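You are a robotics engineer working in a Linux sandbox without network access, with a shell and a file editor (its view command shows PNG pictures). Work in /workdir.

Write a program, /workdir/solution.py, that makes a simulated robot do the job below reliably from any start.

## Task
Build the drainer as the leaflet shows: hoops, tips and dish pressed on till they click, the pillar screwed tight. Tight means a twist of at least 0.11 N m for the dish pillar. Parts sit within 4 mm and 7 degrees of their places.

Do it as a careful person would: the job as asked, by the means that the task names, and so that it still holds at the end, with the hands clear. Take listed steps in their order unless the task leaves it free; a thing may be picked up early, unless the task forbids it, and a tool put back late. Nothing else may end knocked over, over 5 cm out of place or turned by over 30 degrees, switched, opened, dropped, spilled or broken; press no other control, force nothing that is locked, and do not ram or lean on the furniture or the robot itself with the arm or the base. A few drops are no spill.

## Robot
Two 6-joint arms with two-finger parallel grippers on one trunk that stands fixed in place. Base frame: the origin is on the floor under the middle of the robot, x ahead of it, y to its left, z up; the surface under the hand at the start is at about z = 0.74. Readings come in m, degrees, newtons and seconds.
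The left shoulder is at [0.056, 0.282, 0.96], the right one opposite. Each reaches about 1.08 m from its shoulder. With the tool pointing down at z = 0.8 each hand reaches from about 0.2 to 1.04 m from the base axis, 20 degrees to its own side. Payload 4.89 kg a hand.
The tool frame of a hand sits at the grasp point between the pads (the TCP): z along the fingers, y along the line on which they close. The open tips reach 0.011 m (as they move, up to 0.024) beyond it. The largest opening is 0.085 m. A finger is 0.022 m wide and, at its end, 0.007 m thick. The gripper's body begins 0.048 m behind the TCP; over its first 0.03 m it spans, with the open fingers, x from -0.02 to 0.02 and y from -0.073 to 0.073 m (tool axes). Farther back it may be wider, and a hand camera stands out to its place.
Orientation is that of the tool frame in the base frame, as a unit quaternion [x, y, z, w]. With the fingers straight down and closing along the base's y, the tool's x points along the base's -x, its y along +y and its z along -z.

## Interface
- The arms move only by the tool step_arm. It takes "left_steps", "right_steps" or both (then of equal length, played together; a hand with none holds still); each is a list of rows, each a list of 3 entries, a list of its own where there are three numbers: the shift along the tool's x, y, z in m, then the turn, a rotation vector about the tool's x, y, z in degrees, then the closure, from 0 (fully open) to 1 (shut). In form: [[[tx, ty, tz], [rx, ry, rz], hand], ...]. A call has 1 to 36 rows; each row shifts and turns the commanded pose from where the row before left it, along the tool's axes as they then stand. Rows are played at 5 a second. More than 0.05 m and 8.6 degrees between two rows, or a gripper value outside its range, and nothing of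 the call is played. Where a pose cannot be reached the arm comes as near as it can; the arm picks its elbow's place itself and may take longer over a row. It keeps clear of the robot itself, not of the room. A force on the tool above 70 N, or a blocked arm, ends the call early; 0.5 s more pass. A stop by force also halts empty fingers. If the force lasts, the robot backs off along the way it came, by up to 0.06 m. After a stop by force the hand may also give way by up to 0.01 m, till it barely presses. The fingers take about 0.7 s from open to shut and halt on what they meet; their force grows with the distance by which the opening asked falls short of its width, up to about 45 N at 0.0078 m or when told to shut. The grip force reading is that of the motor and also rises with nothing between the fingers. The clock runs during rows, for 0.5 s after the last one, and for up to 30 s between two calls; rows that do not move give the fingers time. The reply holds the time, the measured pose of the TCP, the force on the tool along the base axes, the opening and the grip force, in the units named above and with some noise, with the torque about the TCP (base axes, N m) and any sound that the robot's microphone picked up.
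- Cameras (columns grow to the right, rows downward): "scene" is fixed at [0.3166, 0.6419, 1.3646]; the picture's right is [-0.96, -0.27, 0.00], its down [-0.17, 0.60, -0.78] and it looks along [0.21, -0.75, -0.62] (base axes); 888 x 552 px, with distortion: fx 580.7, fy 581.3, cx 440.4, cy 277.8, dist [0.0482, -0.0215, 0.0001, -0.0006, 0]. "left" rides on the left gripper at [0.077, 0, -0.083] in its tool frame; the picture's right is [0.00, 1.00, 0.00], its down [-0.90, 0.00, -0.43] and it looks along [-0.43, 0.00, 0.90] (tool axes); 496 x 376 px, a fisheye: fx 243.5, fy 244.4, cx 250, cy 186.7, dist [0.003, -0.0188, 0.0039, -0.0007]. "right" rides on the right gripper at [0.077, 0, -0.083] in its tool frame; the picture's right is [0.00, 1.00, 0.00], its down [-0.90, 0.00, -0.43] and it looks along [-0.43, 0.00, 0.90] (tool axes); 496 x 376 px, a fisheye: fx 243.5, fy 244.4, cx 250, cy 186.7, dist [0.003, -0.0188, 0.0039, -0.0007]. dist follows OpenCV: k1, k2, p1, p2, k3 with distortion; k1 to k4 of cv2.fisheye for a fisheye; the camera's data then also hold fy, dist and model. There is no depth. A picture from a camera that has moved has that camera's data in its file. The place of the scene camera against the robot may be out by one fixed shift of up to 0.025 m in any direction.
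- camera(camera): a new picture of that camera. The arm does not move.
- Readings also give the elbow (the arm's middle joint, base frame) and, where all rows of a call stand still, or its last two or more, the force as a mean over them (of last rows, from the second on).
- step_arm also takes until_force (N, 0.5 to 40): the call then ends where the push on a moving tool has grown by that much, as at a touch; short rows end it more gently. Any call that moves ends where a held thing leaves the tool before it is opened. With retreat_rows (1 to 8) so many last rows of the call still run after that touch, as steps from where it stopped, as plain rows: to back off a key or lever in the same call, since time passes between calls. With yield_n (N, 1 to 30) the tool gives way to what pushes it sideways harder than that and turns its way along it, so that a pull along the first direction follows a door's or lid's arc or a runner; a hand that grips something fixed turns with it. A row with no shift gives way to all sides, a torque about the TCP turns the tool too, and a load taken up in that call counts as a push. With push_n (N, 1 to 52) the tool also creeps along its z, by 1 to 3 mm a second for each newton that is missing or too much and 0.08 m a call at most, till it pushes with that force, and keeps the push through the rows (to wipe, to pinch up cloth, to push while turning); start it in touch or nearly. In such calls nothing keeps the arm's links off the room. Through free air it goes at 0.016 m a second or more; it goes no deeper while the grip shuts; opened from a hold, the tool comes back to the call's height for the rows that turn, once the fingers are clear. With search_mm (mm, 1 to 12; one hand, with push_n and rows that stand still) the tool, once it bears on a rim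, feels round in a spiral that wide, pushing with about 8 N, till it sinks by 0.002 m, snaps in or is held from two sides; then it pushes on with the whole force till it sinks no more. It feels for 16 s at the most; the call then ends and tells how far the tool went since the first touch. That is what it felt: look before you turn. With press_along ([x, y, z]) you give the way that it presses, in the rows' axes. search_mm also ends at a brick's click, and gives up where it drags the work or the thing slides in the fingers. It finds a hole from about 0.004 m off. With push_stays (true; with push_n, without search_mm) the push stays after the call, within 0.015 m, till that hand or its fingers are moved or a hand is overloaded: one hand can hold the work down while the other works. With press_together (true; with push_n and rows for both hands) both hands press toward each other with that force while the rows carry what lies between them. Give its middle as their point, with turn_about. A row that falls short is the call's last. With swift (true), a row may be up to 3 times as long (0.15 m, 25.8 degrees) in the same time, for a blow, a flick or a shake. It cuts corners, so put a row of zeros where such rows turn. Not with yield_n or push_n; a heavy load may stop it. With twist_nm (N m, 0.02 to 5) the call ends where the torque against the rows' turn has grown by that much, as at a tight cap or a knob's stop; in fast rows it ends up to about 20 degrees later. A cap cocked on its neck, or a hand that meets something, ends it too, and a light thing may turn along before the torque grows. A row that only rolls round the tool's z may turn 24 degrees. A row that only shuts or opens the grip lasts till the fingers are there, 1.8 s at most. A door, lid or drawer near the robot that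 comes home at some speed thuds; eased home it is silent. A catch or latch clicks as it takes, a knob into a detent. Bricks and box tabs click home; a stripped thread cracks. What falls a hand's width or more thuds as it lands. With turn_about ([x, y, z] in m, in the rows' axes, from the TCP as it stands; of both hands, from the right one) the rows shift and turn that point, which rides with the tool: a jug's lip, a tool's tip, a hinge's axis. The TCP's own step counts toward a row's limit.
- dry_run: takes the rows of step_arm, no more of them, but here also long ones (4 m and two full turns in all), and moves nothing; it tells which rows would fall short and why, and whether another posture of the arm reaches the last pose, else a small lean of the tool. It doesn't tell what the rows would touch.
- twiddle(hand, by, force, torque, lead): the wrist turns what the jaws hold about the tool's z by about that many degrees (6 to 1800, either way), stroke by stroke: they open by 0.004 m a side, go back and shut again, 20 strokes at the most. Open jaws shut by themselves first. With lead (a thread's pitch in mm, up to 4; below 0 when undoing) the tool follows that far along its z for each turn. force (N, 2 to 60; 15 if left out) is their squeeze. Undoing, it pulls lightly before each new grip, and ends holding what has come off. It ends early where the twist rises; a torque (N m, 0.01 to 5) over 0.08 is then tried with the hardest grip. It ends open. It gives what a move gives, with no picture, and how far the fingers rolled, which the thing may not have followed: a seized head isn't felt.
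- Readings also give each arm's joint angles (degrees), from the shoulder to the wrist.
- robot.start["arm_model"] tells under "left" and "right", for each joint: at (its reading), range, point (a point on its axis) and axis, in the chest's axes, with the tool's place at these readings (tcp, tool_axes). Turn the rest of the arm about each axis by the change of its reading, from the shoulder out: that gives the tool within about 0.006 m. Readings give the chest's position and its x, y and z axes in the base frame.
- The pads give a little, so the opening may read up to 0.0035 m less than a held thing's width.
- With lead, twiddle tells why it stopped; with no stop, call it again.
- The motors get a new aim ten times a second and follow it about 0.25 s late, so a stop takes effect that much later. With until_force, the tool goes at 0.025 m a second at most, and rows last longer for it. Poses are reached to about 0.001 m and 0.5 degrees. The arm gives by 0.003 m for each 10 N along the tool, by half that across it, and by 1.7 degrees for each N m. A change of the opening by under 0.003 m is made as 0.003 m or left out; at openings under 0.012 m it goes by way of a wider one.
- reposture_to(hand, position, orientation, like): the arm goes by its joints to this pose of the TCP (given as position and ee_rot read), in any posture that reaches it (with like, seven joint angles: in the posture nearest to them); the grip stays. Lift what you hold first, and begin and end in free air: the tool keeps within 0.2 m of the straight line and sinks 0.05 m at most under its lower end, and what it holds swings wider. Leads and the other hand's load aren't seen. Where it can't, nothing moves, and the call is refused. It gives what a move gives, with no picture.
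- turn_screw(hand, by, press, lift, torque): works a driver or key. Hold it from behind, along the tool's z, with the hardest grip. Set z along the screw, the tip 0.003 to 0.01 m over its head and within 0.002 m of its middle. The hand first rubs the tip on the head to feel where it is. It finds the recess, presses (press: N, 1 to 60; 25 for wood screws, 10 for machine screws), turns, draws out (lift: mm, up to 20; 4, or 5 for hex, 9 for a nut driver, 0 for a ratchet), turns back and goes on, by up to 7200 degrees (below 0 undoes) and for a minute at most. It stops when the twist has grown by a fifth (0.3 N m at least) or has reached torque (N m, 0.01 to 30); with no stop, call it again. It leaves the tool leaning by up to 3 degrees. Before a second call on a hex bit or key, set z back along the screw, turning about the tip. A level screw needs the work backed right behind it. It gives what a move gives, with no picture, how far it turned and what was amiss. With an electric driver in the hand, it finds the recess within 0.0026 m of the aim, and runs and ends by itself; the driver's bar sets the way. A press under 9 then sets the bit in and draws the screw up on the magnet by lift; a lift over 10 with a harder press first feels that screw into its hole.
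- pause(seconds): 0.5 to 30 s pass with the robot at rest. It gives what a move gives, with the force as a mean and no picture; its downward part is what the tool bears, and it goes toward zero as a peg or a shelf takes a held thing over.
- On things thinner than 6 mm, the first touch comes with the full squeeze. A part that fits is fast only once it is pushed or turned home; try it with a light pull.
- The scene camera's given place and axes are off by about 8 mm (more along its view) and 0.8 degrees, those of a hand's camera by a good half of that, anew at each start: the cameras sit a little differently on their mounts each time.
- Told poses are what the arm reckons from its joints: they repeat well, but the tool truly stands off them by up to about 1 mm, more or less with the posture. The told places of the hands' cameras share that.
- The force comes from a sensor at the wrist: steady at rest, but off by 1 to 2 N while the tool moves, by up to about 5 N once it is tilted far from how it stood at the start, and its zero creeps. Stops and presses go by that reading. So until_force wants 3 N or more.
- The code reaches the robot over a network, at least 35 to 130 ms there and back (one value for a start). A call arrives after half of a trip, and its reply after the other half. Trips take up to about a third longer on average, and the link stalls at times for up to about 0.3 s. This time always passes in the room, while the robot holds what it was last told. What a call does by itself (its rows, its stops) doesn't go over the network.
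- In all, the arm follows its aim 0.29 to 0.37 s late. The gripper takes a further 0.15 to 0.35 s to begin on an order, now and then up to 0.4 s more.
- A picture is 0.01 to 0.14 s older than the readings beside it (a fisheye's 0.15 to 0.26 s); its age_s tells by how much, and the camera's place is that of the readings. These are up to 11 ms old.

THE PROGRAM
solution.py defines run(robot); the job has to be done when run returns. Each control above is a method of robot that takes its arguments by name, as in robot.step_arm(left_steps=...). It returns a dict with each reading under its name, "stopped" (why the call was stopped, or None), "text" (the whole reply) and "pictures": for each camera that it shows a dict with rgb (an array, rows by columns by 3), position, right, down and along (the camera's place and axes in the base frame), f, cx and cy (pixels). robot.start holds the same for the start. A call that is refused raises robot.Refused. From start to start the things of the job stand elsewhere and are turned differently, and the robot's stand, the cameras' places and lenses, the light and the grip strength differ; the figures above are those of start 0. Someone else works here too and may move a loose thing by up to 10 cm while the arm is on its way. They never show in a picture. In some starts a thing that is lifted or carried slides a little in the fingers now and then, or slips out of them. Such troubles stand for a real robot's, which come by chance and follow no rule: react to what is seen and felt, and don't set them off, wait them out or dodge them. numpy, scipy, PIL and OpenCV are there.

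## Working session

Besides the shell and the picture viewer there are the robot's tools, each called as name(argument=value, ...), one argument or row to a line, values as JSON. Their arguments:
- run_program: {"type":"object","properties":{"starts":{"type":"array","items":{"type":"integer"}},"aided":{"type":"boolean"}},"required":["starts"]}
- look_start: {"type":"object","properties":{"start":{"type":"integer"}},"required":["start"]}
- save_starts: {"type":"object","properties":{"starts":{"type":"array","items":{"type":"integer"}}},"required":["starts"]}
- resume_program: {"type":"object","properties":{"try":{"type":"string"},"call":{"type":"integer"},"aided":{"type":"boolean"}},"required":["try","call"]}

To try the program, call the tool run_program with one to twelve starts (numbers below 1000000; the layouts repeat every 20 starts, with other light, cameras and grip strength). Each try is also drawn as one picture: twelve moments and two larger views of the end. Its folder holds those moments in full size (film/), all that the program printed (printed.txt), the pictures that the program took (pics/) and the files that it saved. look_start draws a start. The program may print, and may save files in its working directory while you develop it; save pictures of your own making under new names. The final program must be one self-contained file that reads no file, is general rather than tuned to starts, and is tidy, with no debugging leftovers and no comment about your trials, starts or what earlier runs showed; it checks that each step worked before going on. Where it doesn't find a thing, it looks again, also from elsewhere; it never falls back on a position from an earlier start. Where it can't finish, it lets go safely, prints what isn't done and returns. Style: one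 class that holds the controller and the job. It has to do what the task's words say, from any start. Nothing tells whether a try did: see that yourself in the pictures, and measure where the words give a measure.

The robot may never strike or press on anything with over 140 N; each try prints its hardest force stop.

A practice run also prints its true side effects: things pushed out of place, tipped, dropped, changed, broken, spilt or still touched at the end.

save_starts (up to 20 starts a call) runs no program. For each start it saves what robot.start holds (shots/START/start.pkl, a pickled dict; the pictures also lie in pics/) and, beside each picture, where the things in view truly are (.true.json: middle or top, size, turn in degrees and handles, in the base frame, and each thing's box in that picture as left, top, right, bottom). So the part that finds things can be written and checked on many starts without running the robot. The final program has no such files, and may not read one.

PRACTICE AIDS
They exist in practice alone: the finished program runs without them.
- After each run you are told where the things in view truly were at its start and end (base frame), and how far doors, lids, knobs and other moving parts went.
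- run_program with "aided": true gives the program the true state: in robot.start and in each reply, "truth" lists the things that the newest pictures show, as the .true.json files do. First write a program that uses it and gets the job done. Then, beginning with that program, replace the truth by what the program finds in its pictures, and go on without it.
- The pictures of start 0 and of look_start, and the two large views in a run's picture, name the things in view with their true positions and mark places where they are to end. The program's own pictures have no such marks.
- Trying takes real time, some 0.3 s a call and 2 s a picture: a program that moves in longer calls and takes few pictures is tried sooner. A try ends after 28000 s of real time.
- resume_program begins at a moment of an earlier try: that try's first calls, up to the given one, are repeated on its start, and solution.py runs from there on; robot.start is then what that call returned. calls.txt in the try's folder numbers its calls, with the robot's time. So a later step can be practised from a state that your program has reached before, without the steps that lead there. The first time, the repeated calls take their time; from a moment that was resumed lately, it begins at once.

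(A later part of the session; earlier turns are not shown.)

```bash
cd /workdir; cat dev/p3_vision.py
```

```text
# ---------------------------------------------------------------- pictures

FINGER_MASKS = {}


def told_pose(picture):
    pose = shift(*picture["position"])
    u, _, vt = np.linalg.svd(np.array([picture["right"], picture["down"], picture["along"]]).T)
    pose[:3, :3] = u @ vt
    return pose


def make_view(picture, camera, tool, opening):
    """A hand camera's picture with its lens and its pose; the camera's mount corrects the pose that is told."""
    tool = tool.copy()
    tool[:3, :3] = told_pose(picture)[:3, :3] @ camera.place[:3, :3].T
    told = tool @ camera.place
    rgb = cv2.GaussianBlur(picture["rgb"].astype(np.float32), (0, 0), 0.6)
    warmth = np.log((rgb[..., 0] + 12) / (rgb[..., 2] + 12))
    return Record(image=np.dstack([rgb, warmth]), told=told, pose=told @ camera.mount, tool=tool, opening=opening,
                  neutral=camera.neutral, focus=np.array([picture["f"], picture["fy"]]),
                  centre=np.array([picture["cx"], picture["cy"]]), lens=np.array(picture["dist"]))


def project(view, points, pose=None):
    pose = view.pose if pose is None else pose
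    local = (points - pose[:3, 3].astype(points.dtype)) @ pose[:3, :3].astype(points.dtype)
    off = np.hypot(local[..., 0], local[..., 1]) + 1e-9
    angle = np.minimum(np.arctan2(off, local[..., 2]), 1.5)
    square, (k1, k2, k3, k4) = angle * angle, view.lens.tolist()
    scale = angle * (1 + square * (k1 + square * (k2 + square * (k3 + square * k4)))) / off
    return local[..., :2] * scale[..., None] * view.focus.astype(points.dtype) + view.centre.astype(points.dtype)


def in_picture(view, pixels, border=3):
    rows, columns = view.image.shape[:2]
    return ((pixels > border).all(-1) & (pixels < (columns - 1 - border, rows - 1 - border)).all(-1)
            & (np.linalg.norm(pixels - view.centre, axis=-1) < 0.98 * view.focus[0]))


def sample(image, pixels):
    """The image at these sub-pixel places."""
    flat = pixels.reshape(-1, 2).astype(np.float32)
    grid = np.vstack([flat, np.zeros((1024 - len(flat) % 1024, 2), np.float32)]).reshape(-1, 1024, 2)
    values = cv2.remap(image, grid, None, cv2.INTER_LINEAR, borderMode=cv2.BORDER_REPLICATE)
    return values.reshape((-1,) + image.shape[2:])[:len(flat)].reshape(pixels.shape[:-1] + image.shape[2:])


def own_gripper(view):
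    """The camera's own gripper as a (shape, pose) pair, a little grown, since it hides things."""
    key = round(view.opening / MM)
    if key not in FINGER_MASKS:
        FINGER_MASKS[key] = shape(*[(piece, ROBOT) for piece in gripper_pieces(key * MM, 1.2)])
    return FINGER_MASKS[key], view.tool


def contour(view, body, pose, others=(), colours=(BLUE, GREY, WHITE, FLOOR, STEEL, DARK)):
    """The points of a body's outline that this view should show, with the colours on either side."""
    eye = apply(inverse(pose), view.pose[:3, 3])
    edges = body.edges
    sight = edges[:, :3] - eye
    rim = (sight * edges[:, 6:9]).sum(1) * (sight * edges[:, 9:12]).sum(1) < 0
    rim &= np.isin(body.colours, colours)
    edges, sight, inner = edges[rim], sight[rim], body.colours[rim]
    out = unit(np.cross(sight, edges[:, 3:6]))
    out *= np.sign((out * (edges[:, 6:9] + edges[:, 9:12])).sum(1))[:, None]
    distance = np.linalg.norm(sight, axis=1)
    pixel = distance[:, None] / view.focus[0]
    things = [(body, pose), own_gripper(view), *others]
    depth, outer = cast(view.pose[:3, 3], unit(sight + 0.4 * pixel * out) @ pose[:3, :3].T, things)
    keep = (depth > distance - 2.5 * pixel[:, 0]) & (outer != inner) & (outer != ROBOT) & (outer != WIRE)
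    beyond = cast(view.pose[:3, 3], unit(sight + 2.0 * pixel * out)[keep] @ pose[:3, :3].T, things)[1]
    keep[keep] = (beyond == outer[keep]) | (inner[keep] == DARK)
    pixels = project(view, apply(pose, edges[:, :3]))
    keep &= in_picture(view, pixels)
    edges, pixels = edges[keep], pixels[keep]
    along = project(view, apply(pose, edges[:, :3] + edges[:, 3:6] * edges[:, 12:] / 2)) - pixels
    across = unit(along[:, ::-1] * (1, -1))
    across *= np.sign((across * (project(view, apply(pose, edges[:, :3] + out[keep] * MM)) - pixels)).sum(1))[:, None]
    return Record(view=view, points=edges[:, :3], across=across, inner=inner[keep], outer=outer[keep],
                  length=np.minimum(2 * np.linalg.norm(along, axis=1), 6.0))


def find_edges(line, pixels, reach):
    """Looks across a contour, up to reach pixels each way, for the colour step that belongs there."""
    offsets = np.arange(-reach - 1, reach + 1.01, 0.5)
    along = line.across[:, ::-1] * (1, -1)
    places = pixels[:, None] + offsets[:, None] * line.across[:, None]
    profile = sum(sample(line.view.image, places + side * along[:, None]) for side in (-1, 0, 1)) / 3
    step = profile[:, 2:] - profile[:, :-2]
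    level = profile[..., :3].mean((1, 2))[:, None] + 40
    redder, lighter, warmer = (step[..., 0] - step[..., 2]) / level, step[..., :3].mean(-1) / level, step[..., 3]
    inner, outer = line.inner[:, None], line.outer[:, None]
    pale = ramp(profile[:, -3:, 3].max(1) - line.view.neutral, 0.2, 0.1)[:, None] * (inner != FLOOR)
    strength = np.select(
        [inner == DARK, outer == DARK, inner == BLUE, outer == BLUE,
         (inner == STEEL) | (outer == STEEL), outer == WOOD, inner == GREY, outer == GREY],
        [lighter, -lighter, redder, -redder, np.abs(lighter) + 0.5 * np.abs(warmer), warmer + 0.5 * pale * np.abs(lighter),
         1.6 * warmer + 0.15 * lighter, -1.6 * warmer - 0.15 * lighter], np.abs(lighter))
    peaks = (strength[:, 1:-1] >= strength[:, :-2]) & (strength[:, 1:-1] > strength[:, 2:])
    offsets = offsets[2:-2]
    merit = np.minimum(strength[:, 1:-1], 0.25) * peaks * np.exp(-(offsets / reach) ** 2)
    best, rows = merit.argmax(1), np.arange(len(pixels))
    before, top, after = (strength[rows, best + k] for k in range(3))
    line.offset = offsets[best] + 0.25 * np.clip((after - before) / (2 * top - before - after + 1e-9), -1, 1)
    line.clear = np.clip((top - 0.012) / 0.04, 0, 1) * (merit[rows, best] > 0)
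    line.target = (pixels * line.across).sum(1) + line.offset


def adjust(lines, place, values, spread, reaches):
    """Finds the values with which place(line, values) puts the contours on the pictures' edges.

    spread is how far each value may be from zero. Returns the values and their covariance."""
    values, spread = np.array(values, float), np.asarray(spread, float)

    def misses(trial):
        return np.concatenate([(place(line, trial) * line.across).sum(1) - line.target for line in lines])

    for reach in reaches:
        for line in lines:
            find_edges(line, place(line, values), reach)
        trust = np.concatenate([line.clear * line.length for line in lines]) / 12
        base = misses(values)
        slopes = np.array([(misses(values + 1e-3 * d) - base) * 1e3 if d.any() else 0 * base
                           for d in np.diag(spread)]).T
        prior, step = values / np.where(spread > 0, spread, np.inf), np.zeros(len(values))
        for _ in range(6):
            weight = trust / (1 + ((base + slopes @ step) / (0.22 * reach)) ** 2) / (0.22 * reach) ** 2
            normal = slopes.T @ (slopes * weight[:, None]) + np.eye(len(values))
            step = -np.linalg.solve(normal, slopes.T @ (weight * base) + prior)
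        values = values + step * spread
    for line in lines:
        find_edges(line, place(line, values), 2.5)
    return values, np.linalg.inv(normal) * np.outer(spread, spread)


def agreement(lines):
    """The share of the contours' length that lies on an edge in the pictures."""
    length = sum(line.length.sum() for line in lines)
    return sum((line.length * line.clear * (np.abs(line.offset) < 1.3)).sum() for line in lines) / (length + 15)


def fit(body, pose, views, spread, rounds=((7, 4), (3, 2)), others=(), frames=None):
    """Refines a body's pose on the views; spread (m and degrees) is how far off it may be.

    With frames (a pose for each view) the pose is given in these, as for a thing in the fingers."""
    frames = frames or [np.eye(4)] * len(views)
    values, found = np.zeros(6), Record(pose=pose, quality=0.0, seen=0.0, lines=[])
    for reaches in rounds:
        lines = []
        for view, frame in zip(views, frames):
            line = contour(view, body, frame @ found.pose, others)
            line.eye = inverse(frame) @ view.pose
            lines += [line] if len(line.points) > 3 else []
        if not lines:
            break
        values, cover = adjust(lines, lambda line, step: project(
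            line.view, apply(nudged(pose, step), line.points), line.eye), values, spread, reaches)
        found = Record(pose=nudged(pose, values), step=values, doubt=np.sqrt(np.diag(cover)), lines=lines,
                       quality=agreement(lines), seen=sum(line.length.sum() for line in lines))
    return found


def calibrate(tray, views):
    """How a hand's camera truly sits on its mount, from views of the tray with the hand turned."""
    values = np.zeros(12 + 3 * len(views))
    spread = [0.02, 0.02, 0, 0, 0, 3] + [0.005] * 3 + [0.5] * 3 + [0.0002] * 3 * len(views)

    def mount(trial):
        return shift(*trial[6:9]) @ turn(*trial[9:12])

    def place(line, trial):
        points = apply(nudged(tray, trial[:6]), line.points) + trial[line.slot:line.slot + 3]
        return project(line.view, points, line.view.told @ mount(trial))

    for reaches, colours in (((16, 10, 6), [FLOOR]), ((5, 3), [FLOOR, GREY]), ((2.5, 2), [FLOOR, GREY])):
        lines = []
        for k, view in enumerate(views):
            view.pose = view.told @ mount(values)
            lines.append(contour(view, TRAY, nudged(tray, values[:6]), colours=colours))
            lines[-1].slot = 12 + 3 * k
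        values, _ = adjust(lines, place, values, spread, reaches)
    for view in views:
        view.pose = view.told @ mount(values)
    return Record(mount=mount(values), tray=nudged(tray, values[:6]), quality=agreement(lines))


def neutral_warmth(tray, views):
    """The warmth that a camera gives to the tray's plain floor."""
    spots = apply(tray, [[-0.042, y, TRAY_FLOOR * MM] for y in np.linspace(-0.12, 0.12, 25)])
    pixels = [project(view, spots) for view in views]
    return np.median(np.concatenate([sample(v.image, p[in_picture(v, p)])[:, 3] for v, p in zip(views, pixels)]))


# ---------------------------------------------------------------- finding things in several views

CELL, LAYER, GROUND = 0.003, 0.006, 0.002
BOARD_SLOPE = 2.5


def silhouette(view, things, grow=0):
    """Mask of the pixels that the (shape, pose) pairs cover."""
    mask = np.zeros(view.image.shape[:2], np.uint8)
    for body, pose in things:
        for piece in body.solids:
            pixels = project(view, apply(pose, np.vstack([piece.corners, piece.edges[:, :3]])))
            cv2.fillConvexPoly(mask, cv2.convexHull(pixels.round().astype(np.int32)), 1)
    return cv2.dilate(mask, np.ones((2 * grow + 1,) * 2, np.uint8)) > 0


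def ramp(values, low, high):
    return np.clip((values - low) / (high - low), 0, 1)


def colour_classes(view, hidden=()):
    """For each pixel: is it usable, and is it blue, not wood, neither of these, or dark."""
    rows, columns = view.image.shape[:2]
    usable = in_picture(view, np.dstack(np.meshgrid(np.arange(columns), np.arange(rows))))
    usable &= ~silhouette(view, [own_gripper(view), *hidden], 3)
    red, green, _, warmth = np.moveaxis(view.image, 2, 0)
    warmth = warmth - view.neutral
    wood = ramp(warmth, 0.12, 0.26) * ramp((red - green) / (green + 12), -0.06, 0.0)
    level = view.image[..., :3].mean(2)
    level = level / np.percentile(level[usable & ((wood > 0.9) | (wood.max() <= 0.9))], 60)
    blue = ramp(warmth, -0.26, -0.42)
    maps = [np.ones_like(blue), blue, 1 - wood, (1 - wood) * (1 - blue), (1 - blue) * ramp(level, 0.72, 0.55)]
    return (np.dstack(maps) * usable[..., None]).astype(np.float32)


def occupancy(views, low, high, heights, cell=CELL, hidden=(), least=1.5):
    """For a grid over the table: in what share of the views each cell shows each colour class."""
    xs, ys = (np.arange(a, b, cell, dtype=np.float32) for a, b in zip(low, high))
    points = np.stack(np.meshgrid(xs, ys, np.float32(0), indexing="ij"), -1)[:, :, 0]
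    total = np.zeros((5, len(heights), len(xs), len(ys)), np.float32)
    for view in views:
        classes = colour_classes(view, hidden)
        for k, height in enumerate(heights):
            points[..., 2] = TABLE + height
            total[:, k] += np.moveaxis(cv2.remap(classes, project(view, points), None, cv2.INTER_NEAREST), 2, 0)
    total[1:] /= np.maximum(total[0], least)
    return Record(low=np.array(low), count=total[0], solid=total[2],
                  share={BLUE: total[1], FLOOR: total[2], GREY: total[3], WHITE: total[3], DARK: total[4]})


def template(body):
    """Points inside a body and points just outside it, for each of its colours."""
    if not hasattr(body, "template"):
        step = np.clip(body.radius / 20, 0.002, 0.006)
        axes = [np.arange(a - 0.012, b + 0.012, step) for a, b in zip(body.corners.min(0), body.corners.max(0))]
        points = np.stack(np.meshgrid(*axes), -1).reshape(-1, 3) + 1e-4
        body.template, shuffle = {}, np.random.default_rng(0).permutation
        for colour in {s.colour for s in body.solids} & ({FLOOR} if body is TRAY else {BLUE, GREY, WHITE, DARK}):
            away = outside([s for s in body.solids if s.colour == colour], points)
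            inner, outer = points[away < (step / 2 if colour == DARK else 0)], points[(away > 0.006) & (away < 0.011)]
            if colour in (DARK, FLOOR):
                outer = outer[np.abs(outer[:, 2] - inner[:, 2].mean()) < 0.005]
            body.template[colour] = shuffle(inner)[:70], shuffle(outer)[:110]
    return body.template


def candidates(grid, body, rest, yaws, count):
    """The likeliest poses of a body that lies on the table in the pose rest, each with a score."""
    border = int(body.radius / CELL * 2) + 8
    layers, rows, columns = grid.count.shape
    padded = {colour: np.pad(grid.share[colour] ** 2, ((0, 0), (border,) * 2, (border,) * 2))
              for colour in template(body)}
    best, best_yaw = np.zeros((rows, columns), np.float32), np.zeros((rows, columns))
    for yaw in yaws:
        score = np.zeros_like(best)
        for colour, groups in template(body).items():
            for sign, points in zip((1, -1), groups):
                points = apply(turn(z=yaw) @ rest, points)
                points = points[points[:, 2] > 0]
                total = np.zeros_like(best)
                for (i, j), height in zip((points[:, :2] / CELL).round().astype(int) + border, points[:, 2]):
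                    total += padded[colour][min(int(height / LAYER), layers - 1), i:i + rows, j:j + columns]
                score += sign * total / len(points) / len(padded)
        best_yaw[score > best] = yaw
        best = np.maximum(best, score)
    peaks = np.argwhere((best == ndimage.maximum_filter(best, 9)) & (best > 0.15))
    peaks = sorted(peaks, key=lambda at: -best[tuple(at)])[:count]
    return [(best[tuple(at)], shift(*(grid.low + at * CELL), TABLE) @ turn(z=best_yaw[tuple(at)]) @ rest)
            for at in peaks]


def best_views(views, body, pose, count):
    """The nearest of the views that show this place."""
    middle = apply(pose, body.middle)

    def shows(view):
        way = middle - view.pose[:3, 3]
        return (in_picture(view, project(view, middle), 15)
                and cast(view.pose[:3, 3], unit(way)[None], [own_gripper(view)])[0][0] > np.linalg.norm(way))

    return sorted(filter(shows, views), key=lambda view: np.linalg.norm(view.pose[:3, 3] - middle))[:count]


def find_tray(views, load=()):
    """The best fit of the tray; load holds what is built on it, as (shape, pose on the tray) pairs."""
    grid = occupancy(views, (0.35, -0.45), (0.9, 0.45), [0.008], least=1)
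    guesses = [pose @ turn(z=flip) for _, pose in candidates(grid, TRAY, np.eye(4), range(-90, 90, 3), 2)
               for flip in (0, 180)]
    fits = [fit(TRAY, pose, best_views(views, TRAY, pose, 1), [0.01, 0.01, 0.01, 0, 0, 3], ((9, 5), (3, 2)),
                [(body, pose @ place) for body, place in load]) for pose in guesses]
    return max(fits, key=lambda found: found.quality, default=None)


def freedom(kind, pose, distance):
    """How far a loose part may be from this pose, for fit."""
    if standing(pose):
        return [distance, distance, 0, 0, 0, 2000 * distance if KINDS[kind].symmetry else 0]
    return [distance, distance, 0.0005, 1, 1, 2500 * distance]


def overlap(a, b):
    """Whether two parts would take up the same room."""
    inner = np.vstack([points[0] for points in template(KINDS[b.kind].shape).values()])
    return np.mean(outside(KINDS[a.kind].shape.solids, apply(inverse(a.pose) @ b.pose, inner)) < 0.002) > 0.12


def guess_parts(views, grid, kind, rest, count, known):
    """The best fitting places for a part that rests in this way."""
    body, fallen = KINDS[kind].shape, not upright(rest)
    yaws = np.arange(0, 360 if fallen else KINDS[kind].symmetry or 1, 0.3 / body.radius)
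    for _, pose in candidates(grid, body, rest, yaws, count):
        starts = [pose]
        if fallen:
            starts += [shift(*(step * pose[:2, 2])) @ pose for step in (-0.006, 0.006)]
            starts += [about(apply(start, body.middle), turn(z=180)) @ start for start in starts]
        near = best_views(views, body, pose, 4)
        best = max((fit(body, start, near, freedom(kind, pose, 0.004), ((5, 3), (2.5, 2)), known) for start in starts),
                   key=lambda found: found.quality)
        yield Record(kind=kind, pose=best.pose, quality=best.quality)


def identify(views, wanted, low, high, known):
    """Finds up to wanted[kind] parts between two corners of the table: the clear ones first, as they hide others."""
    parts = []

    def missing(kind):
        return wanted[kind] - sum(part.kind == kind for part in parts)

    for clear, fallen in ((0.75, False), (0.75, True), (0, True)):
        if not any(map(missing, wanted)):
            break
        things = [*known, *[(KINDS[part.kind].shape, part.pose) for part in parts]]
        grid = occupancy(views, low, high, np.arange(LAYER / 2, 0.1, LAYER), hidden=things)
        guesses = [guess for kind in filter(missing, wanted) for rest in [np.eye(4)] + KINDS[kind].fallen * fallen
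                   for guess in guess_parts(views, grid, kind, rest, missing(kind) + 6, things)]
        for guess in sorted(guesses, key=lambda guess: -guess.quality):
            if (guess.quality > max(clear, KINDS[guess.kind].convincing) and missing(guess.kind)
                    and not any(overlap(guess, part) or overlap(part, guess) for part in parts)):
                parts.append(guess)
    return parts


def fixtures(views, low, high, known):
    """A map of the heights of all else that stands on the table."""
    cell, heights = 2 * CELL, np.arange(LAYER / 2, 0.27, 2 * LAYER)
    grid = occupancy(views, low, high, heights, cell, known, least=0.5)
    filled = (grid.solid > 0.8) | (grid.count < 0.5)
    filled[0] = ndimage.binary_opening((grid.solid[0] > 0.8) & (grid.count[0] > 1.5), np.ones((2, 2)))
    other_table = ndimage.binary_dilation(np.mean(grid.solid[0] > 0.5, 0) > 0.85, iterations=3)
    filled[0][:, other_table] = False
    carved = np.cumprod(filled, 0).sum(0) * 2 * LAYER
    patches, _ = ndimage.label(ndimage.minimum_filter(ndimage.maximum_filter(filled[0], 5), 5))
    boards = (np.bincount(patches.ravel())[patches] * cell ** 2 > 0.015) & (patches > 0)
    leaning = np.minimum(ndimage.maximum_filter(carved, 7), 0.02 + BOARD_SLOPE * cell * np.cumsum(boards, 0))
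    return ndimage.zoom(np.where(boards, leaning, carved), round(cell / GROUND), order=0).astype(np.float32)
```

```bash
cd /workdir; cat dev/p4_room.py; cat dev/rec.py
```

```text
# ---------------------------------------------------------------- reach and room for the hands

MARGINS = ((0.002, 16.0), (0.005, 8.0), (0.009, 3.0), (0.014, 1.2), (0.022, 0.4))
BALL = 0.06 * unit(np.random.default_rng(0).normal(size=(120, 3)))
HAND_POINTS = {}


def surface(corners, spacing):
    """Points (m) all over a convex piece whose corners are given in mm."""
    points = []
    for a, b, c in corners[ConvexHull(corners).simplices]:
        count = int(np.linalg.norm([b - a, c - a, c - b], axis=1).max() / spacing) + 1
        i, j = np.triu_indices(count + 1)
        points.append(a + np.outer(i / count, b - a) + np.outer(1 - j / count, c - a))
    points = np.vstack(points)
    return np.vstack([corners, points[np.unique((points / spacing).round(), axis=0, return_index=True)[1]]]) * MM


def hand_points(opening):
    """Points on the gripper, its camera and the camera's bracket, in the tool frame."""
    key = round(opening / MM)
    if key not in HAND_POINTS:
        pieces = gripper_pieces(key * MM) + [block(44, 40, 2, -120, -74, (81, 0)), block(40, 30, 2, -125, -95, (45, 0))]
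        HAND_POINTS[key] = np.vstack([surface(piece, 3 if k < 2 else 7) for k, piece in enumerate(pieces)])
    return HAND_POINTS[key]


def measure_arm(start, hand):
    """The lengths of an arm, and the place of its shoulder, from the robot's own model."""
    model = start["arm_model"][hand]
    point, axis, tcp = np.array(model["point"]), np.array(model["axis"]), np.array(model["tcp"])
    return Record(base=start["chest position"] + point[0] @ np.array(start["chest axes"]),
                  offset=(point[0] - tcp) @ axis[1], link=(point[6] - point[5]) @ axis[5] * np.sign(axis[5][0]),
                  wrist=abs((tcp - point[5]) @ axis[6]),
                  span=sum(np.linalg.norm(np.cross(point[b] - point[a], axis[1])) for a, b in ((1, 3), (3, 4))))


def yaw_of(tool):
    return wrapped(heading(tool[:3, 1]) - 90)


def posture(arm, tool):
    """How an arm stands for a tool pose; yaw is the tool's, counted the way round that the wrist can take."""
    centre = tool[:3, 3] - arm.wrist * tool[:3, 2]
    way = centre - arm.base
    azimuth = heading(way) + np.degrees(np.arcsin(np.clip(arm.offset / np.hypot(way[0], way[1]), -1, 1)))
    ahead, across = turn(z=azimuth)[:3, :2].T
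    link = unit(np.cross(tool[:3, 2], across))
    joint, twist = centre - arm.link * link, wrapped(yaw_of(tool) - azimuth)
    roll = twist + wrapped(heading([-link @ tool[:3, 0], -link @ tool[:3, 1]]) - twist)
    return Record(yaw=azimuth + twist, roll=max(abs(roll), abs(twist)), skew=abs(tool[:3, 2] @ across),
                  stretch=np.hypot((joint - arm.base) @ ahead, (joint - arm.base)[2]) / arm.span,
                  joints=np.array([centre, joint, joint + arm.offset * across]))


def strain(arm, tool):
    """A cost that grows as the arm nears the end of its reach, at this pose and above it."""
    cost = 4 * ramp(tool[2, 2], -0.75, -0.3)
    for lift in (0, 0.12):
        stance = posture(arm, shift(z=lift) @ tool)
        if not 0.27 < stance.stretch < 0.988 or stance.roll > 163 or stance.skew > 0.85:
            return np.inf
        cost += ramp(stance.stretch, 0.88, 1) + ramp(stance.stretch, 0.4, 0.27) + 0.5 * ramp(stance.roll, 130, 165)
    return cost


def terrain(ground, things):
    """Height maps of the fixtures and the (shape, pose) pairs, widened by each of the margins."""
    heights = ground.heights.copy()
    pieces = [apply(pose, piece.corners) for body, pose in things for piece in body.solids]
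    tops = np.zeros_like(heights)
    for corners in sorted(pieces, key=lambda corners: corners[:, 2].max()):
        cells = ((corners[:, 1::-1] - ground.low[::-1]) / GROUND * 16).round().astype(np.int32)
        cv2.fillConvexPoly(tops, cv2.convexHull(cells), float(corners[:, 2].max() - TABLE), cv2.LINE_8, 4)
    heights = np.maximum(heights, tops)
    heights[heights <= 0] = -0.01
    discs = [cv2.getStructuringElement(cv2.MORPH_ELLIPSE, (2 * int(margin / GROUND) - 1,) * 2) for margin, _ in MARGINS]
    return Record(low=ground.low, heights=np.dstack([cv2.dilate(heights, disc) for disc in discs]) + TABLE)


def depths(land, points):
    """How deep the points reach into the terrain, for each margin."""
    cells = np.clip(((points[:, :2] - land.low) / GROUND).round().astype(int), 0, np.array(land.heights.shape[:2]) - 1)
    return (land.heights[cells[:, 0], cells[:, 1]] - points[:, 2:]).max(0)


def body_points(arm, tool, opening):
    return np.vstack([apply(tool, hand_points(opening)), (posture(arm, tool).joints[:, None] + BALL).reshape(-1, 3)])


def crowding(land, arm, tool, opening):
    """A cost that grows as a hand that comes straight down to this pose gets near to things."""
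    points, (margins, weights) = body_points(arm, tool, opening), np.array(MARGINS).T
    if points[:, 2].min() < TABLE + 0.001:
        return np.inf
    deep = np.maximum(depths(land, points) + np.minimum(margins, 0.006), 0)
    return weights @ (np.minimum(deep / 0.008, 1) + deep)


def between(arm, start, goal, shares):
    """Tool poses on the straight way from start to goal."""
    yaws = [posture(arm, pose).yaw for pose in (start, goal)]
    level = [turn(z=-yaw) @ pose for yaw, pose in zip(yaws, (start, goal))]
    swing, poses = rotation_vector(inverse(level[0]) @ level[1]), []
    for share in shares:
        poses.append(turn(z=yaws[0] + share * (yaws[1] - yaws[0])) @ level[0] @ turn(*share * swing))
        poses[-1][:3, 3] = start[:3, 3] + share * (goal[:3, 3] - start[:3, 3])
    return poses


def at_height(pose, z):
    return shift(z=z - pose[2, 3]) @ pose


def grasps(kind):
    """Ways to take a part from its top: tool poses in the part's frame, with the width and the opening there."""
    spec = KINDS[kind]
    return [Record(pose=pointing_down(aside, 0, spec.hold + finger_reach(spec.width), yaw), width=spec.width,
                   opening=spec.width + 2 * spec.play, cost=abs(aside) * 120)
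            for yaw in range(0, 360, spec.symmetry if kind in ("hoop", "cup") else 15)
            for aside in ((0, -0.009, 0.009) if kind == "hoop" else (0,))]


def pinches(part, land, angles):
    """Ways to take a lying part across its axis, as deep as the ground allows, leaning toward the part's top."""
    spec, ways = KINDS[part.kind], []
    across = unit(np.cross(UP, part.pose[:3, 2])) if abs(part.pose[2, 2]) < 0.95 else part.pose[:3, 1]
    if part.kind == "hoop":
        across = np.copysign(1, across @ part.pose[:3, 0]) * part.pose[:3, 0]
    frame = turn(z=heading(across) - 90) @ turn(x=np.degrees(np.arcsin(across[2])))
    for (x, z, width), lean, flip, play in product(spec.pinches, angles, (0, 180), (spec.play, 0.003)):
        spot, points = apply(part.pose, [x, 0, z]), hand_points(width + 2 * play)
        tool = shift(*spot) @ frame @ turn(y=lean) @ pointing_down(0, 0, 0, flip) @ shift(z=0.012 - finger_reach(width))
        tips = apply(tool, points[points[:, 2] > finger_reach(width + 2 * play) - 0.02])
        closed = apply(tool, hand_points(width))[:, 2].min()
        rise = max(depths(land, tips)[0] + tips[:, 2].min() - closed + 0.002, TABLE + 0.002 - closed, 0)
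        grasp, bite = inverse(part.pose) @ shift(z=rise) @ tool, spot[2] - closed - rise
        if bite > 0.0025 and outside(spec.shape.solids, apply(grasp, points)).min() > 0.0015:
            ways.append(Record(pose=grasp, width=width, opening=width + 2 * play,
                               cost=0.01 / bite + 3 * (play < spec.play)))
    return sorted(ways, key=lambda way: way.cost)


import pickle as _pickle, time as _time, builtins as _b, traceback as _tb, os as _os, glob as _glob
np.set_printoptions(suppress=True, linewidth=200)
_out = open('log.txt', 'w')
def print(*a, **k): _b.print(*a, file=_out, flush=True)
class _Rec:
    def __init__(s, r):
        s.r = r; s.start = r.start; s.Refused = r.Refused; s.n = 0; s.f = open('log.pkl', 'wb')
        _pickle.dump(r.start, s.f)
    def __getattr__(s, name):
        def f(**kw):
            try:
                out = getattr(s.r, name)(**kw)
            except s.r.Refused as e:
                print('      REFUSED', name, e); raise
            s.n += 1
            keep = {k: v for k, v in out.items() if k != 'pictures'}
            keep['pictures'] = {c: {k: (v if k != 'rgb' else cv2.imencode('.png', v)[1]) for k, v in p.items()} for c, p in out.get('pictures', {}).items()}
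            _pickle.dump((name, kw, keep), s.f); s.f.flush()
            ex = [l for l in out['text'].split('\n') if not l.startswith(('left_', 'right_', 'left joints', 'right joints', 'chest', 'time_s', 'taken'))]
            ex = [l[:90] for l in ex if 'as much as was asked' not in l]
            if ex or name == 'twiddle':
                print('      #%d' % s.n, name, {k: v for k, v in kw.items() if 'steps' not in k}, out.get('time_s'), ex)
            return out
        return f
class _P(_pickle.Pickler):
    def persistent_id(s, o):
        if o is TRAY: return 'tray'
        if isinstance(o, Record) and hasattr(o, 'solids'): return [k for k in SHAPES if SHAPES[k] is o][0]
class _U(_pickle.Unpickler):
    def persistent_load(s, k): return TRAY if k == 'tray' else SHAPES[k]
def _checkpoint(self):
    n = self.robot.n
    with open('state_%d.pkl' % n, 'wb') as f: _P(f).dump({k: v for k, v in self.__dict__.items() if k != 'robot'})
    print('== checkpoint', n)
Builder.checkpoint = _checkpoint
Builder.one_ring = True
def _give_up(self, mishap):
    _b.print(self.robot.n, str(mishap)[:60])
    self.n_mishaps = getattr(self, 'n_mishaps', 0) + 1
    return 'not to be found' in str(mishap) or self.n_mishaps > 7
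Builder.give_up = _give_up
def run(robot):
    r = _Rec(robot); t = _time.time(); c = _time.process_time()
    try:
        if robot.start['time_s'] > 0:
            b = Builder.__new__(Builder)
            for path in open('/workdir/dev/resume.txt').read().split():
                d = _U(open(path, 'rb')).load()
                if abs(d['reading']['time_s'] - robot.start['time_s']) < 3 and np.allclose(d['reading']['left_position'] + d['reading']['right_position'], robot.start['left_position'] + robot.start['right_position'], atol=0.004):
                    b.__dict__.update(d); r.n = int(path.split('_')[-1][:-4]); print('resumed', path); break
            b.robot = r; b.take_reading(robot.start)
            if '_patch' in globals(): _patch(b)
        else:
            b = Builder(r)
        b.build()
    except Exception:
        print(_tb.format_exc()); _b.print(_tb.format_exc()[-200:])
    _b.print('END', ''.join(s.kind[0] for s in b.sites if s.part), 'mishaps', getattr(b, 'n_mishaps', 0))
    _b.print('real %.0f s, cpu %.0f s, calls %d, %d MB' % (_time.time() - t, _time.process_time() - c, r.n, __import__('resource').getrusage(0).ru_maxrss // 1024))
```

```bash
cd /workdir; sed -n 1,300p dev/p5_robot.py
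```

```text
# ---------------------------------------------------------------- the robot and its job

SIDE = {"left": 1, "right": -1}
SURVEY = [(-0.19, 0.40, 0), (0.02, 0.44, 0), (0.08, 0.30, -90), (0.08, 0.10, 90), (-0.19, 0.12, 0)]
SEARCH = [(ahead, aside) for ahead in (-0.17, 0.1) for aside in (-0.3, -0.1, 0.1, 0.3)]
ABOVE_PARTS = TABLE + 0.105
CLICKING = ("hoop", "dish", "tip")
TIGHT = 0.16
SLIDE = [0.005, 0.0005, 0.004, 0.5, 5, 0.5]
MOST_MISHAPS = 30


class Builder:
    """Drives the two arms through the steps of the leaflet."""

    def __init__(self, robot):
        self.robot, self.pose, self.reading, self.clicked = robot, {}, None, False
        self.take_reading(robot.start)
        self.arms = {hand: measure_arm(robot.start, hand) for hand in HANDS}
        self.cameras = {hand: Record(place=inverse(self.pose[hand]) @ told_pose(robot.start["pictures"][hand]),
                                     mount=np.eye(4), neutral=0.0) for hand in HANDS}
        self.closure, self.hand = dict.fromkeys(HANDS, 0.0), "left"
        self.tray = Record(kind="tray", shape=TRAY, pose=None)
        self.parts, self.doubts, self.ground, self.held = [], [], None, None
        self.sites = self.list_sites()

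    def list_sites(self):
        """The places to fill, in the leaflet's order.

        A part meets its host at the height entry over its seat, and has found its way in below the height within."""
        tray = Record(part=self.tray)

        def site(kind, host, at, height, entry, within):
            return Record(kind=kind, host=host, pose=shift(*np.multiply([*at, height], MM)),
                          entry=entry * MM, within=within * MM, part=None)

        hoops = [site("hoop", tray, at, TRAY_FLOOR, 6, 3.3) for at in SLOTS[::-1]]
        cup, pillar = site("cup", tray, CUP_SEAT, TRAY_FLOOR, 10, 3), site("pillar", tray, STUD, TRAY_FLOOR, 12.4, 8.5)
        pegs = [site("peg", tray, at, TRAY_FLOOR, 16, 3) for at in PINS[::-1]]
        return [*hoops, cup, site("divider", cup, (0, 0), 3.5, 76, 3.5), pillar, site("dish", pillar, (0, 0), 54, 10.5, 4),
                *pegs, *[site("tip", peg, (0, 0), 84.5, 10, 4.5) for peg in pegs]]

    # ------------------------------------------------------------ moving

    def take_reading(self, reply):
        self.reading = reply
        self.clicked |= any(sound in str(reply.get("heard")) for sound in ("snap", "click"))
        for hand in HANDS:
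            self.pose[hand] = shift(*reply[hand + "_position"])
            self.pose[hand][:3, :3] = Rotation.from_quat(reply[hand + "_ee_rot"]).as_matrix()

    @property
    def tool(self):
        """The pose of the hand in use."""
        return self.pose[self.hand]

    @property
    def opening(self):
        return self.reading[self.hand + "_gripper_width"]

    def still(self, count):
        return [[[0, 0, 0], [0, 0, 0], self.closure[self.hand]]] * count

    def rows(self, stops, stride):
        """Rows that lead through these poses, with a halt at each."""
        arm, pose, rows = self.arms[self.hand], self.tool, []
        for stop in stops:
            angle = 8 * gap(pose, between(arm, pose, stop, [1 / 8])[0])[1]
            count = int(max(gap(pose, stop)[0] / stride, angle / 8)) + 1
            for following in between(arm, pose, stop, np.arange(1, count + 1) / count):
                step, pose = inverse(pose) @ following, following
                rows.append([step[:3, 3].tolist(), rotation_vector(step).tolist(), self.closure[self.hand]])
            rows += self.still(1)
        return rows

    def play(self, rows, **options):
        """Plays the rows; returns why they were stopped, if they were."""
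        for first in range(0, len(rows), 36):
            self.take_reading(self.robot.step_arm(**{self.hand + "_steps": rows[first:first + 36]}, **options))
            stopped = self.reading["stopped"]
            if self.held and ("left the tool" in str(stopped) or self.opening < self.held.width - 0.006):
                held, self.held = self.held, None
                self.forget(held.part)
                raise RuntimeError(f"the {held.part.kind} slipped out of the fingers")
            if stopped:
                return stopped
        return None

    def move(self, *stops, within=0.002):
        """Moves through free air, and makes sure that the hand is there."""
        for attempt in range(3):
            stopped = self.play(self.rows(stops[-1:] if attempt else stops, 0.03 if self.held else 0.045) + self.still(1))
            if stopped:
                raise RuntimeError(f"the {self.hand} arm was stopped: {stopped}")
            distance, angle = gap(self.tool, stops[-1])
            if distance < within and angle < 0.5 + 400 * within:
                return
            print("   move off", round(distance / MM, 2), round(angle, 2))  #dev
        if distance > 0.004 or angle > 2:
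            raise RuntimeError(f"the {self.hand} arm falls short of its aim")

    def headroom(self, land, pose, opening):
        """The least height at which the hand, in this pose and with what it holds, clears the terrain."""
        points = body_points(self.arms[self.hand], pose, opening)
        if self.held:
            points = np.vstack([points, apply(pose @ self.held.pose, self.held.part.shape.edges[:, :3])])
        return pose[2, 3] + max(depths(land, points)[-1] + 0.02, -1 if self.held else ABOVE_PARTS - points[:, 2].min())

    def travel(self, goal, opening=None):
        """Goes up, across and down to a pose, high enough to clear everything."""
        start, height = self.tool, max(self.tool[2, 3], goal[2, 3])
        if self.ground:
            land, widest = self.terrain(self.held and self.held.part), max(self.opening, opening or 0)
            way = between(self.arms[self.hand], start, goal, np.linspace(0, 1, 40))
            height = max(height, min(max(self.headroom(land, pose, widest) for pose in way), 1.05))
        stops = [at_height(pose, height) for pose in (start, goal) if height - pose[2, 3] > 0.002]
        if opening is not None:
            if height - start[2, 3] > 0.002:
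                self.move(stops.pop(0), within=0.01)
            self.closure[self.hand] = 1 - min(opening, FULLY_OPEN) / FULLY_OPEN
        self.move(*stops, goal, within=0.004)

    def feel(self, stops, force):
        """Moves slowly through the poses; tells whether a push of this force ended it. It leaves no load on the hand."""
        if self.play(self.rows(stops, 0.005 if force < 10 else 0.003), until_force=force):
            return True
        lag = (self.tool - stops[-1])[:3, 3]
        if np.linalg.norm(lag) > 0.0015:
            self.play(self.rows([shift(*lag) @ self.tool], 0.01))
        return False

    def push(self, force):
        """Pushes straight down with a force."""
        return self.feel([shift(z=-0.006 - 0.0005 * force) @ self.tool], force)

    def grip(self, opening):
        self.closure[self.hand] = float(np.clip(1 - opening / FULLY_OPEN, 0, 1))
        self.play(self.still(1))

    def parked(self, hand):
        return gap(self.pose[hand], self.parking(hand))[0] < 0.02

    def parking(self, hand):
        return pointing_down(0.40, SIDE[hand] * 0.58, 1.05)

    def use(self, hand):
        """Takes the other hand out of the way."""
        self.hand = HANDS[hand == "left"]
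        if not self.parked(self.hand):
            self.travel(self.parking(self.hand), FULLY_OPEN)
        self.hand = hand

    # ------------------------------------------------------------ looking

    def view_of(self, hand, reply):
        return make_view(reply["pictures"][hand], self.cameras[hand], self.pose[hand], self.reading[hand + "_gripper_width"])

    def look(self):
        view = self.view_of(self.hand, self.robot.camera(camera=self.hand))
        self.pose[self.hand] = view.tool
        return view

    def look_from(self, hand, poses):
        """Views from those of the poses that this hand reaches, or from higher up where things are in the way."""
        self.use(hand)
        views, land = [], self.ground and self.terrain()
        for pose in poses:
            if land:
                pose = at_height(pose, max(pose[2, 3], min(self.headroom(land, pose, FULLY_OPEN), 1.05)))
            if strain(self.arms[hand], shift(z=-0.1) @ pose) < np.inf:
                self.travel(pose, FULLY_OPEN)
                views.append(self.look())
        return views

    def look_round(self, place):
        """Views of a place on the table from five sides."""
        hand = self.hand if abs(place[1]) < 0.15 else HANDS[int(place[1] < 0)]
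        ahead = heading(place - self.arms[hand].base[:2])
        way = np.copysign(1, ahead - yaw_of(self.pose[hand]))
        return self.look_from(hand, [shift(*place, 0.93) @ turn(z=ahead + way * yaw) @ pointing_down(-0.04, 0, 0)
                                     for yaw in (-136, -68, 0, 68, 136)])

    def things(self, *without):
        return [(thing.shape, thing.pose) for thing in [self.tray, *self.parts]
                if not any(thing is other for other in without)]

    def terrain(self, *without):
        return terrain(self.ground, self.things(*without))

    def forget(self, part):
        self.parts = [other for other in self.parts if other is not part]

    def missing(self):
        counts = {kind: spec.count - sum(part.kind == kind for part in self.parts) for kind, spec in KINDS.items()}
        return {kind: count for kind, count in counts.items() if count}

    def set_up(self):
        """Finds the tray, calibrates the cameras on it, and looks over the table."""
        found = find_tray([self.view_of(hand, self.robot.start) for hand in HANDS])
        print("tray", found and (found.pose[:3, 3].round(3), round(found.quality, 2)))  #dev
        views = []
        for hand in HANDS[::-1]:
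            if not found or found.quality < 0.45:
                found = find_tray(self.look_from(hand, [pointing_down(0.45, y, 1.05) for y in (-0.1, 0, 0.1)]))
            if not found or found.quality < 0.2:
                raise RuntimeError("the tray is not to be seen")
            x, y, side = *found.pose[:2, 3], SIDE[hand]
            wide = self.look_from(hand, [pointing_down(x + ahead, y + side * aside, 1.02, side * yaw)
                                         for ahead, aside, yaw in SURVEY])
            near = self.look_from(hand, [pointing_down(x - 0.03, y, 0.90, side * yaw) for yaw in (110, 55, 0, -55, -110)])
            self.move(pointing_down(x - 0.09, y + side * 0.1, 1.05), within=0.01)
            result = calibrate(levelled(found.pose), near + wide[-1:])
            print("calibrated", hand, (result.mount[:3, 3] / MM).round(1), result.tray[:3, 3].round(4), round(result.quality, 2))  #dev
            if result.quality < 0.4:
                raise RuntimeError("the tray is not seen well enough")
            camera, self.tray.pose = self.cameras[hand], result.tray
            camera.mount, camera.neutral = result.mount, neutral_warmth(result.tray, near)
            for view in wide + near:
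                view.pose, view.neutral = view.told @ camera.mount, camera.neutral
            views += wide + near[2:3]
        middle = self.tray.pose[:2, 3]
        self.discover(views, middle + (-0.31, -0.42), middle + (0.33, 0.52))
        self.map_ground(views)
        if self.missing():
            self.search(middle)
            self.map_ground(views)

    def map_ground(self, views):
        low, places = self.tray.pose[:2, 3] - (0.27, 0.55), np.array([pose[:2, 3] for _, pose in self.things()])
        self.ground = Record(low=low - CELL, heights=fixtures(views, low, low + (0.69, 1.2), self.things()),
                             used=(places.min(0), places.max(0)))

    def discover(self, views, low, high):
        """Adds the missing parts that the views show between two corners of the table."""
        for part in identify(views, self.missing(), low, high, self.things()):
            self.parts.append(Record(kind=part.kind, shape=KINDS[part.kind].shape, pose=part.pose, site=None, sure=False))
            print("  part", part.kind, part.pose[:3, 3].round(3), round(part.quality, 2), "tilt", round(np.degrees(np.arccos(part.pose[2, 2].clip(-1, 1)))))  #dev

    def look_again(self, place):
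        """Finds out anew how the tray and the loose parts lie round a place."""
        views = self.look_round(place)
        if np.linalg.norm(self.tray.pose[:2, 3] - place) < 0.25 and not self.track_tray(views):
            found = find_tray(views, [(part.shape, inverse(self.tray.pose) @ part.pose) for part in self.parts if part.site])
            if found and found.quality > 0.4:
                self.put_tray(found.pose)
                self.track_tray(views)
        for part in [part for part in self.parts if not part.site and np.linalg.norm(part.pose[:2, 3] - place) < 0.2]:
            if not self.confirm(part, best_views(views, part.shape, part.pose, 4)):
                self.forget(part)
        self.discover(views, place - 0.2, place + 0.2)
        for part in self.parts:
            part.sure = np.linalg.norm(part.pose[:2, 3] - place) < 0.2

    def search(self, place):
        """Looks round a place, and then farther and farther from it till no part is missing."""
        others = sorted(self.tray.pose[:2, 3] + SEARCH, key=lambda other: np.linalg.norm(other - place))
        for spot in [place, *others]:
            print("search", spot.round(3), self.missing())  #dev
            self.look_again(spot)
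            if not self.missing():
                return
            if getattr(self, "one_ring", False): break  #dev
        raise LookupError("not to be found: " + ", ".join(self.missing()))

    def confirm(self, part, views):
        """Refines where a loose part rests; tells whether it is there."""
        found = fit(part.shape, part.pose, views, freedom(part.kind, part.pose, 0.004), others=self.things(part))
        print("   confirm", part.kind, round(found.quality, 2), round(found.seen), ((found.pose - part.pose)[:3, 3] / MM).round(1))  #dev
        if found.quality > KINDS[part.kind].convincing:
            part.pose = found.pose
        return found.quality > KINDS[part.kind].convincing

    def load(self):
        """What the hand holds, as a list of (shape, pose) pairs."""
        return [(self.held.part.shape, self.tool @ self.held.pose)] if self.held else []

    def put_tray(self, pose):
        change = levelled(pose) @ inverse(self.tray.pose)
        for thing in [self.tray] + [part for part in self.parts if part.site]:
            thing.pose = change @ thing.pose

    def track_tray(self, views):
        """Refines the tray's pose, and so that of the parts on it; tells whether the tray is there."""
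        others = self.things(self.tray, self.held and self.held.part) + self.load()
        found = fit(TRAY, self.tray.pose, views, [0.003, 0.003, 0.001, 0.15, 0.15, 1], others=others)
        print("   tray", round(found.quality, 2), round(found.seen), found.seen and (found.step * ([1000] * 3 + [1] * 3)).round(2))  #dev
        if found.quality > 0.4:
            self.put_tray(found.pose)
        return found.quality > 0.4

    def track_held(self, view, spread):
        """Refines how the part sits in the fingers, where it may also have slid or swung."""
        held = self.held
        found, slid = (fit(held.part.shape, held.pose, [view], doubt, rounds, self.things(held.part), [view.tool])
                       for doubt, rounds in ((spread, ((7, 4), (3, 2))), (SLIDE, ((14, 9, 6), (5, 3), (3, 2)))))
        print("   held", round(found.quality, 2), round(found.seen), found.seen and (found.step * ([1000] * 3 + [1] * 3)).round(1), "| wide", round(slid.quality, 2), round(slid.seen), slid.seen and (slid.step * ([1000] * 3 + [1] * 3)).round(1), self.opening, "SLID" * int(slid.quality > max(found.quality + 0.2, 0.55)))  #dev
        held.pose = (slid if slid.quality > max(found.quality + 0.2, 0.55) else found).pose
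```

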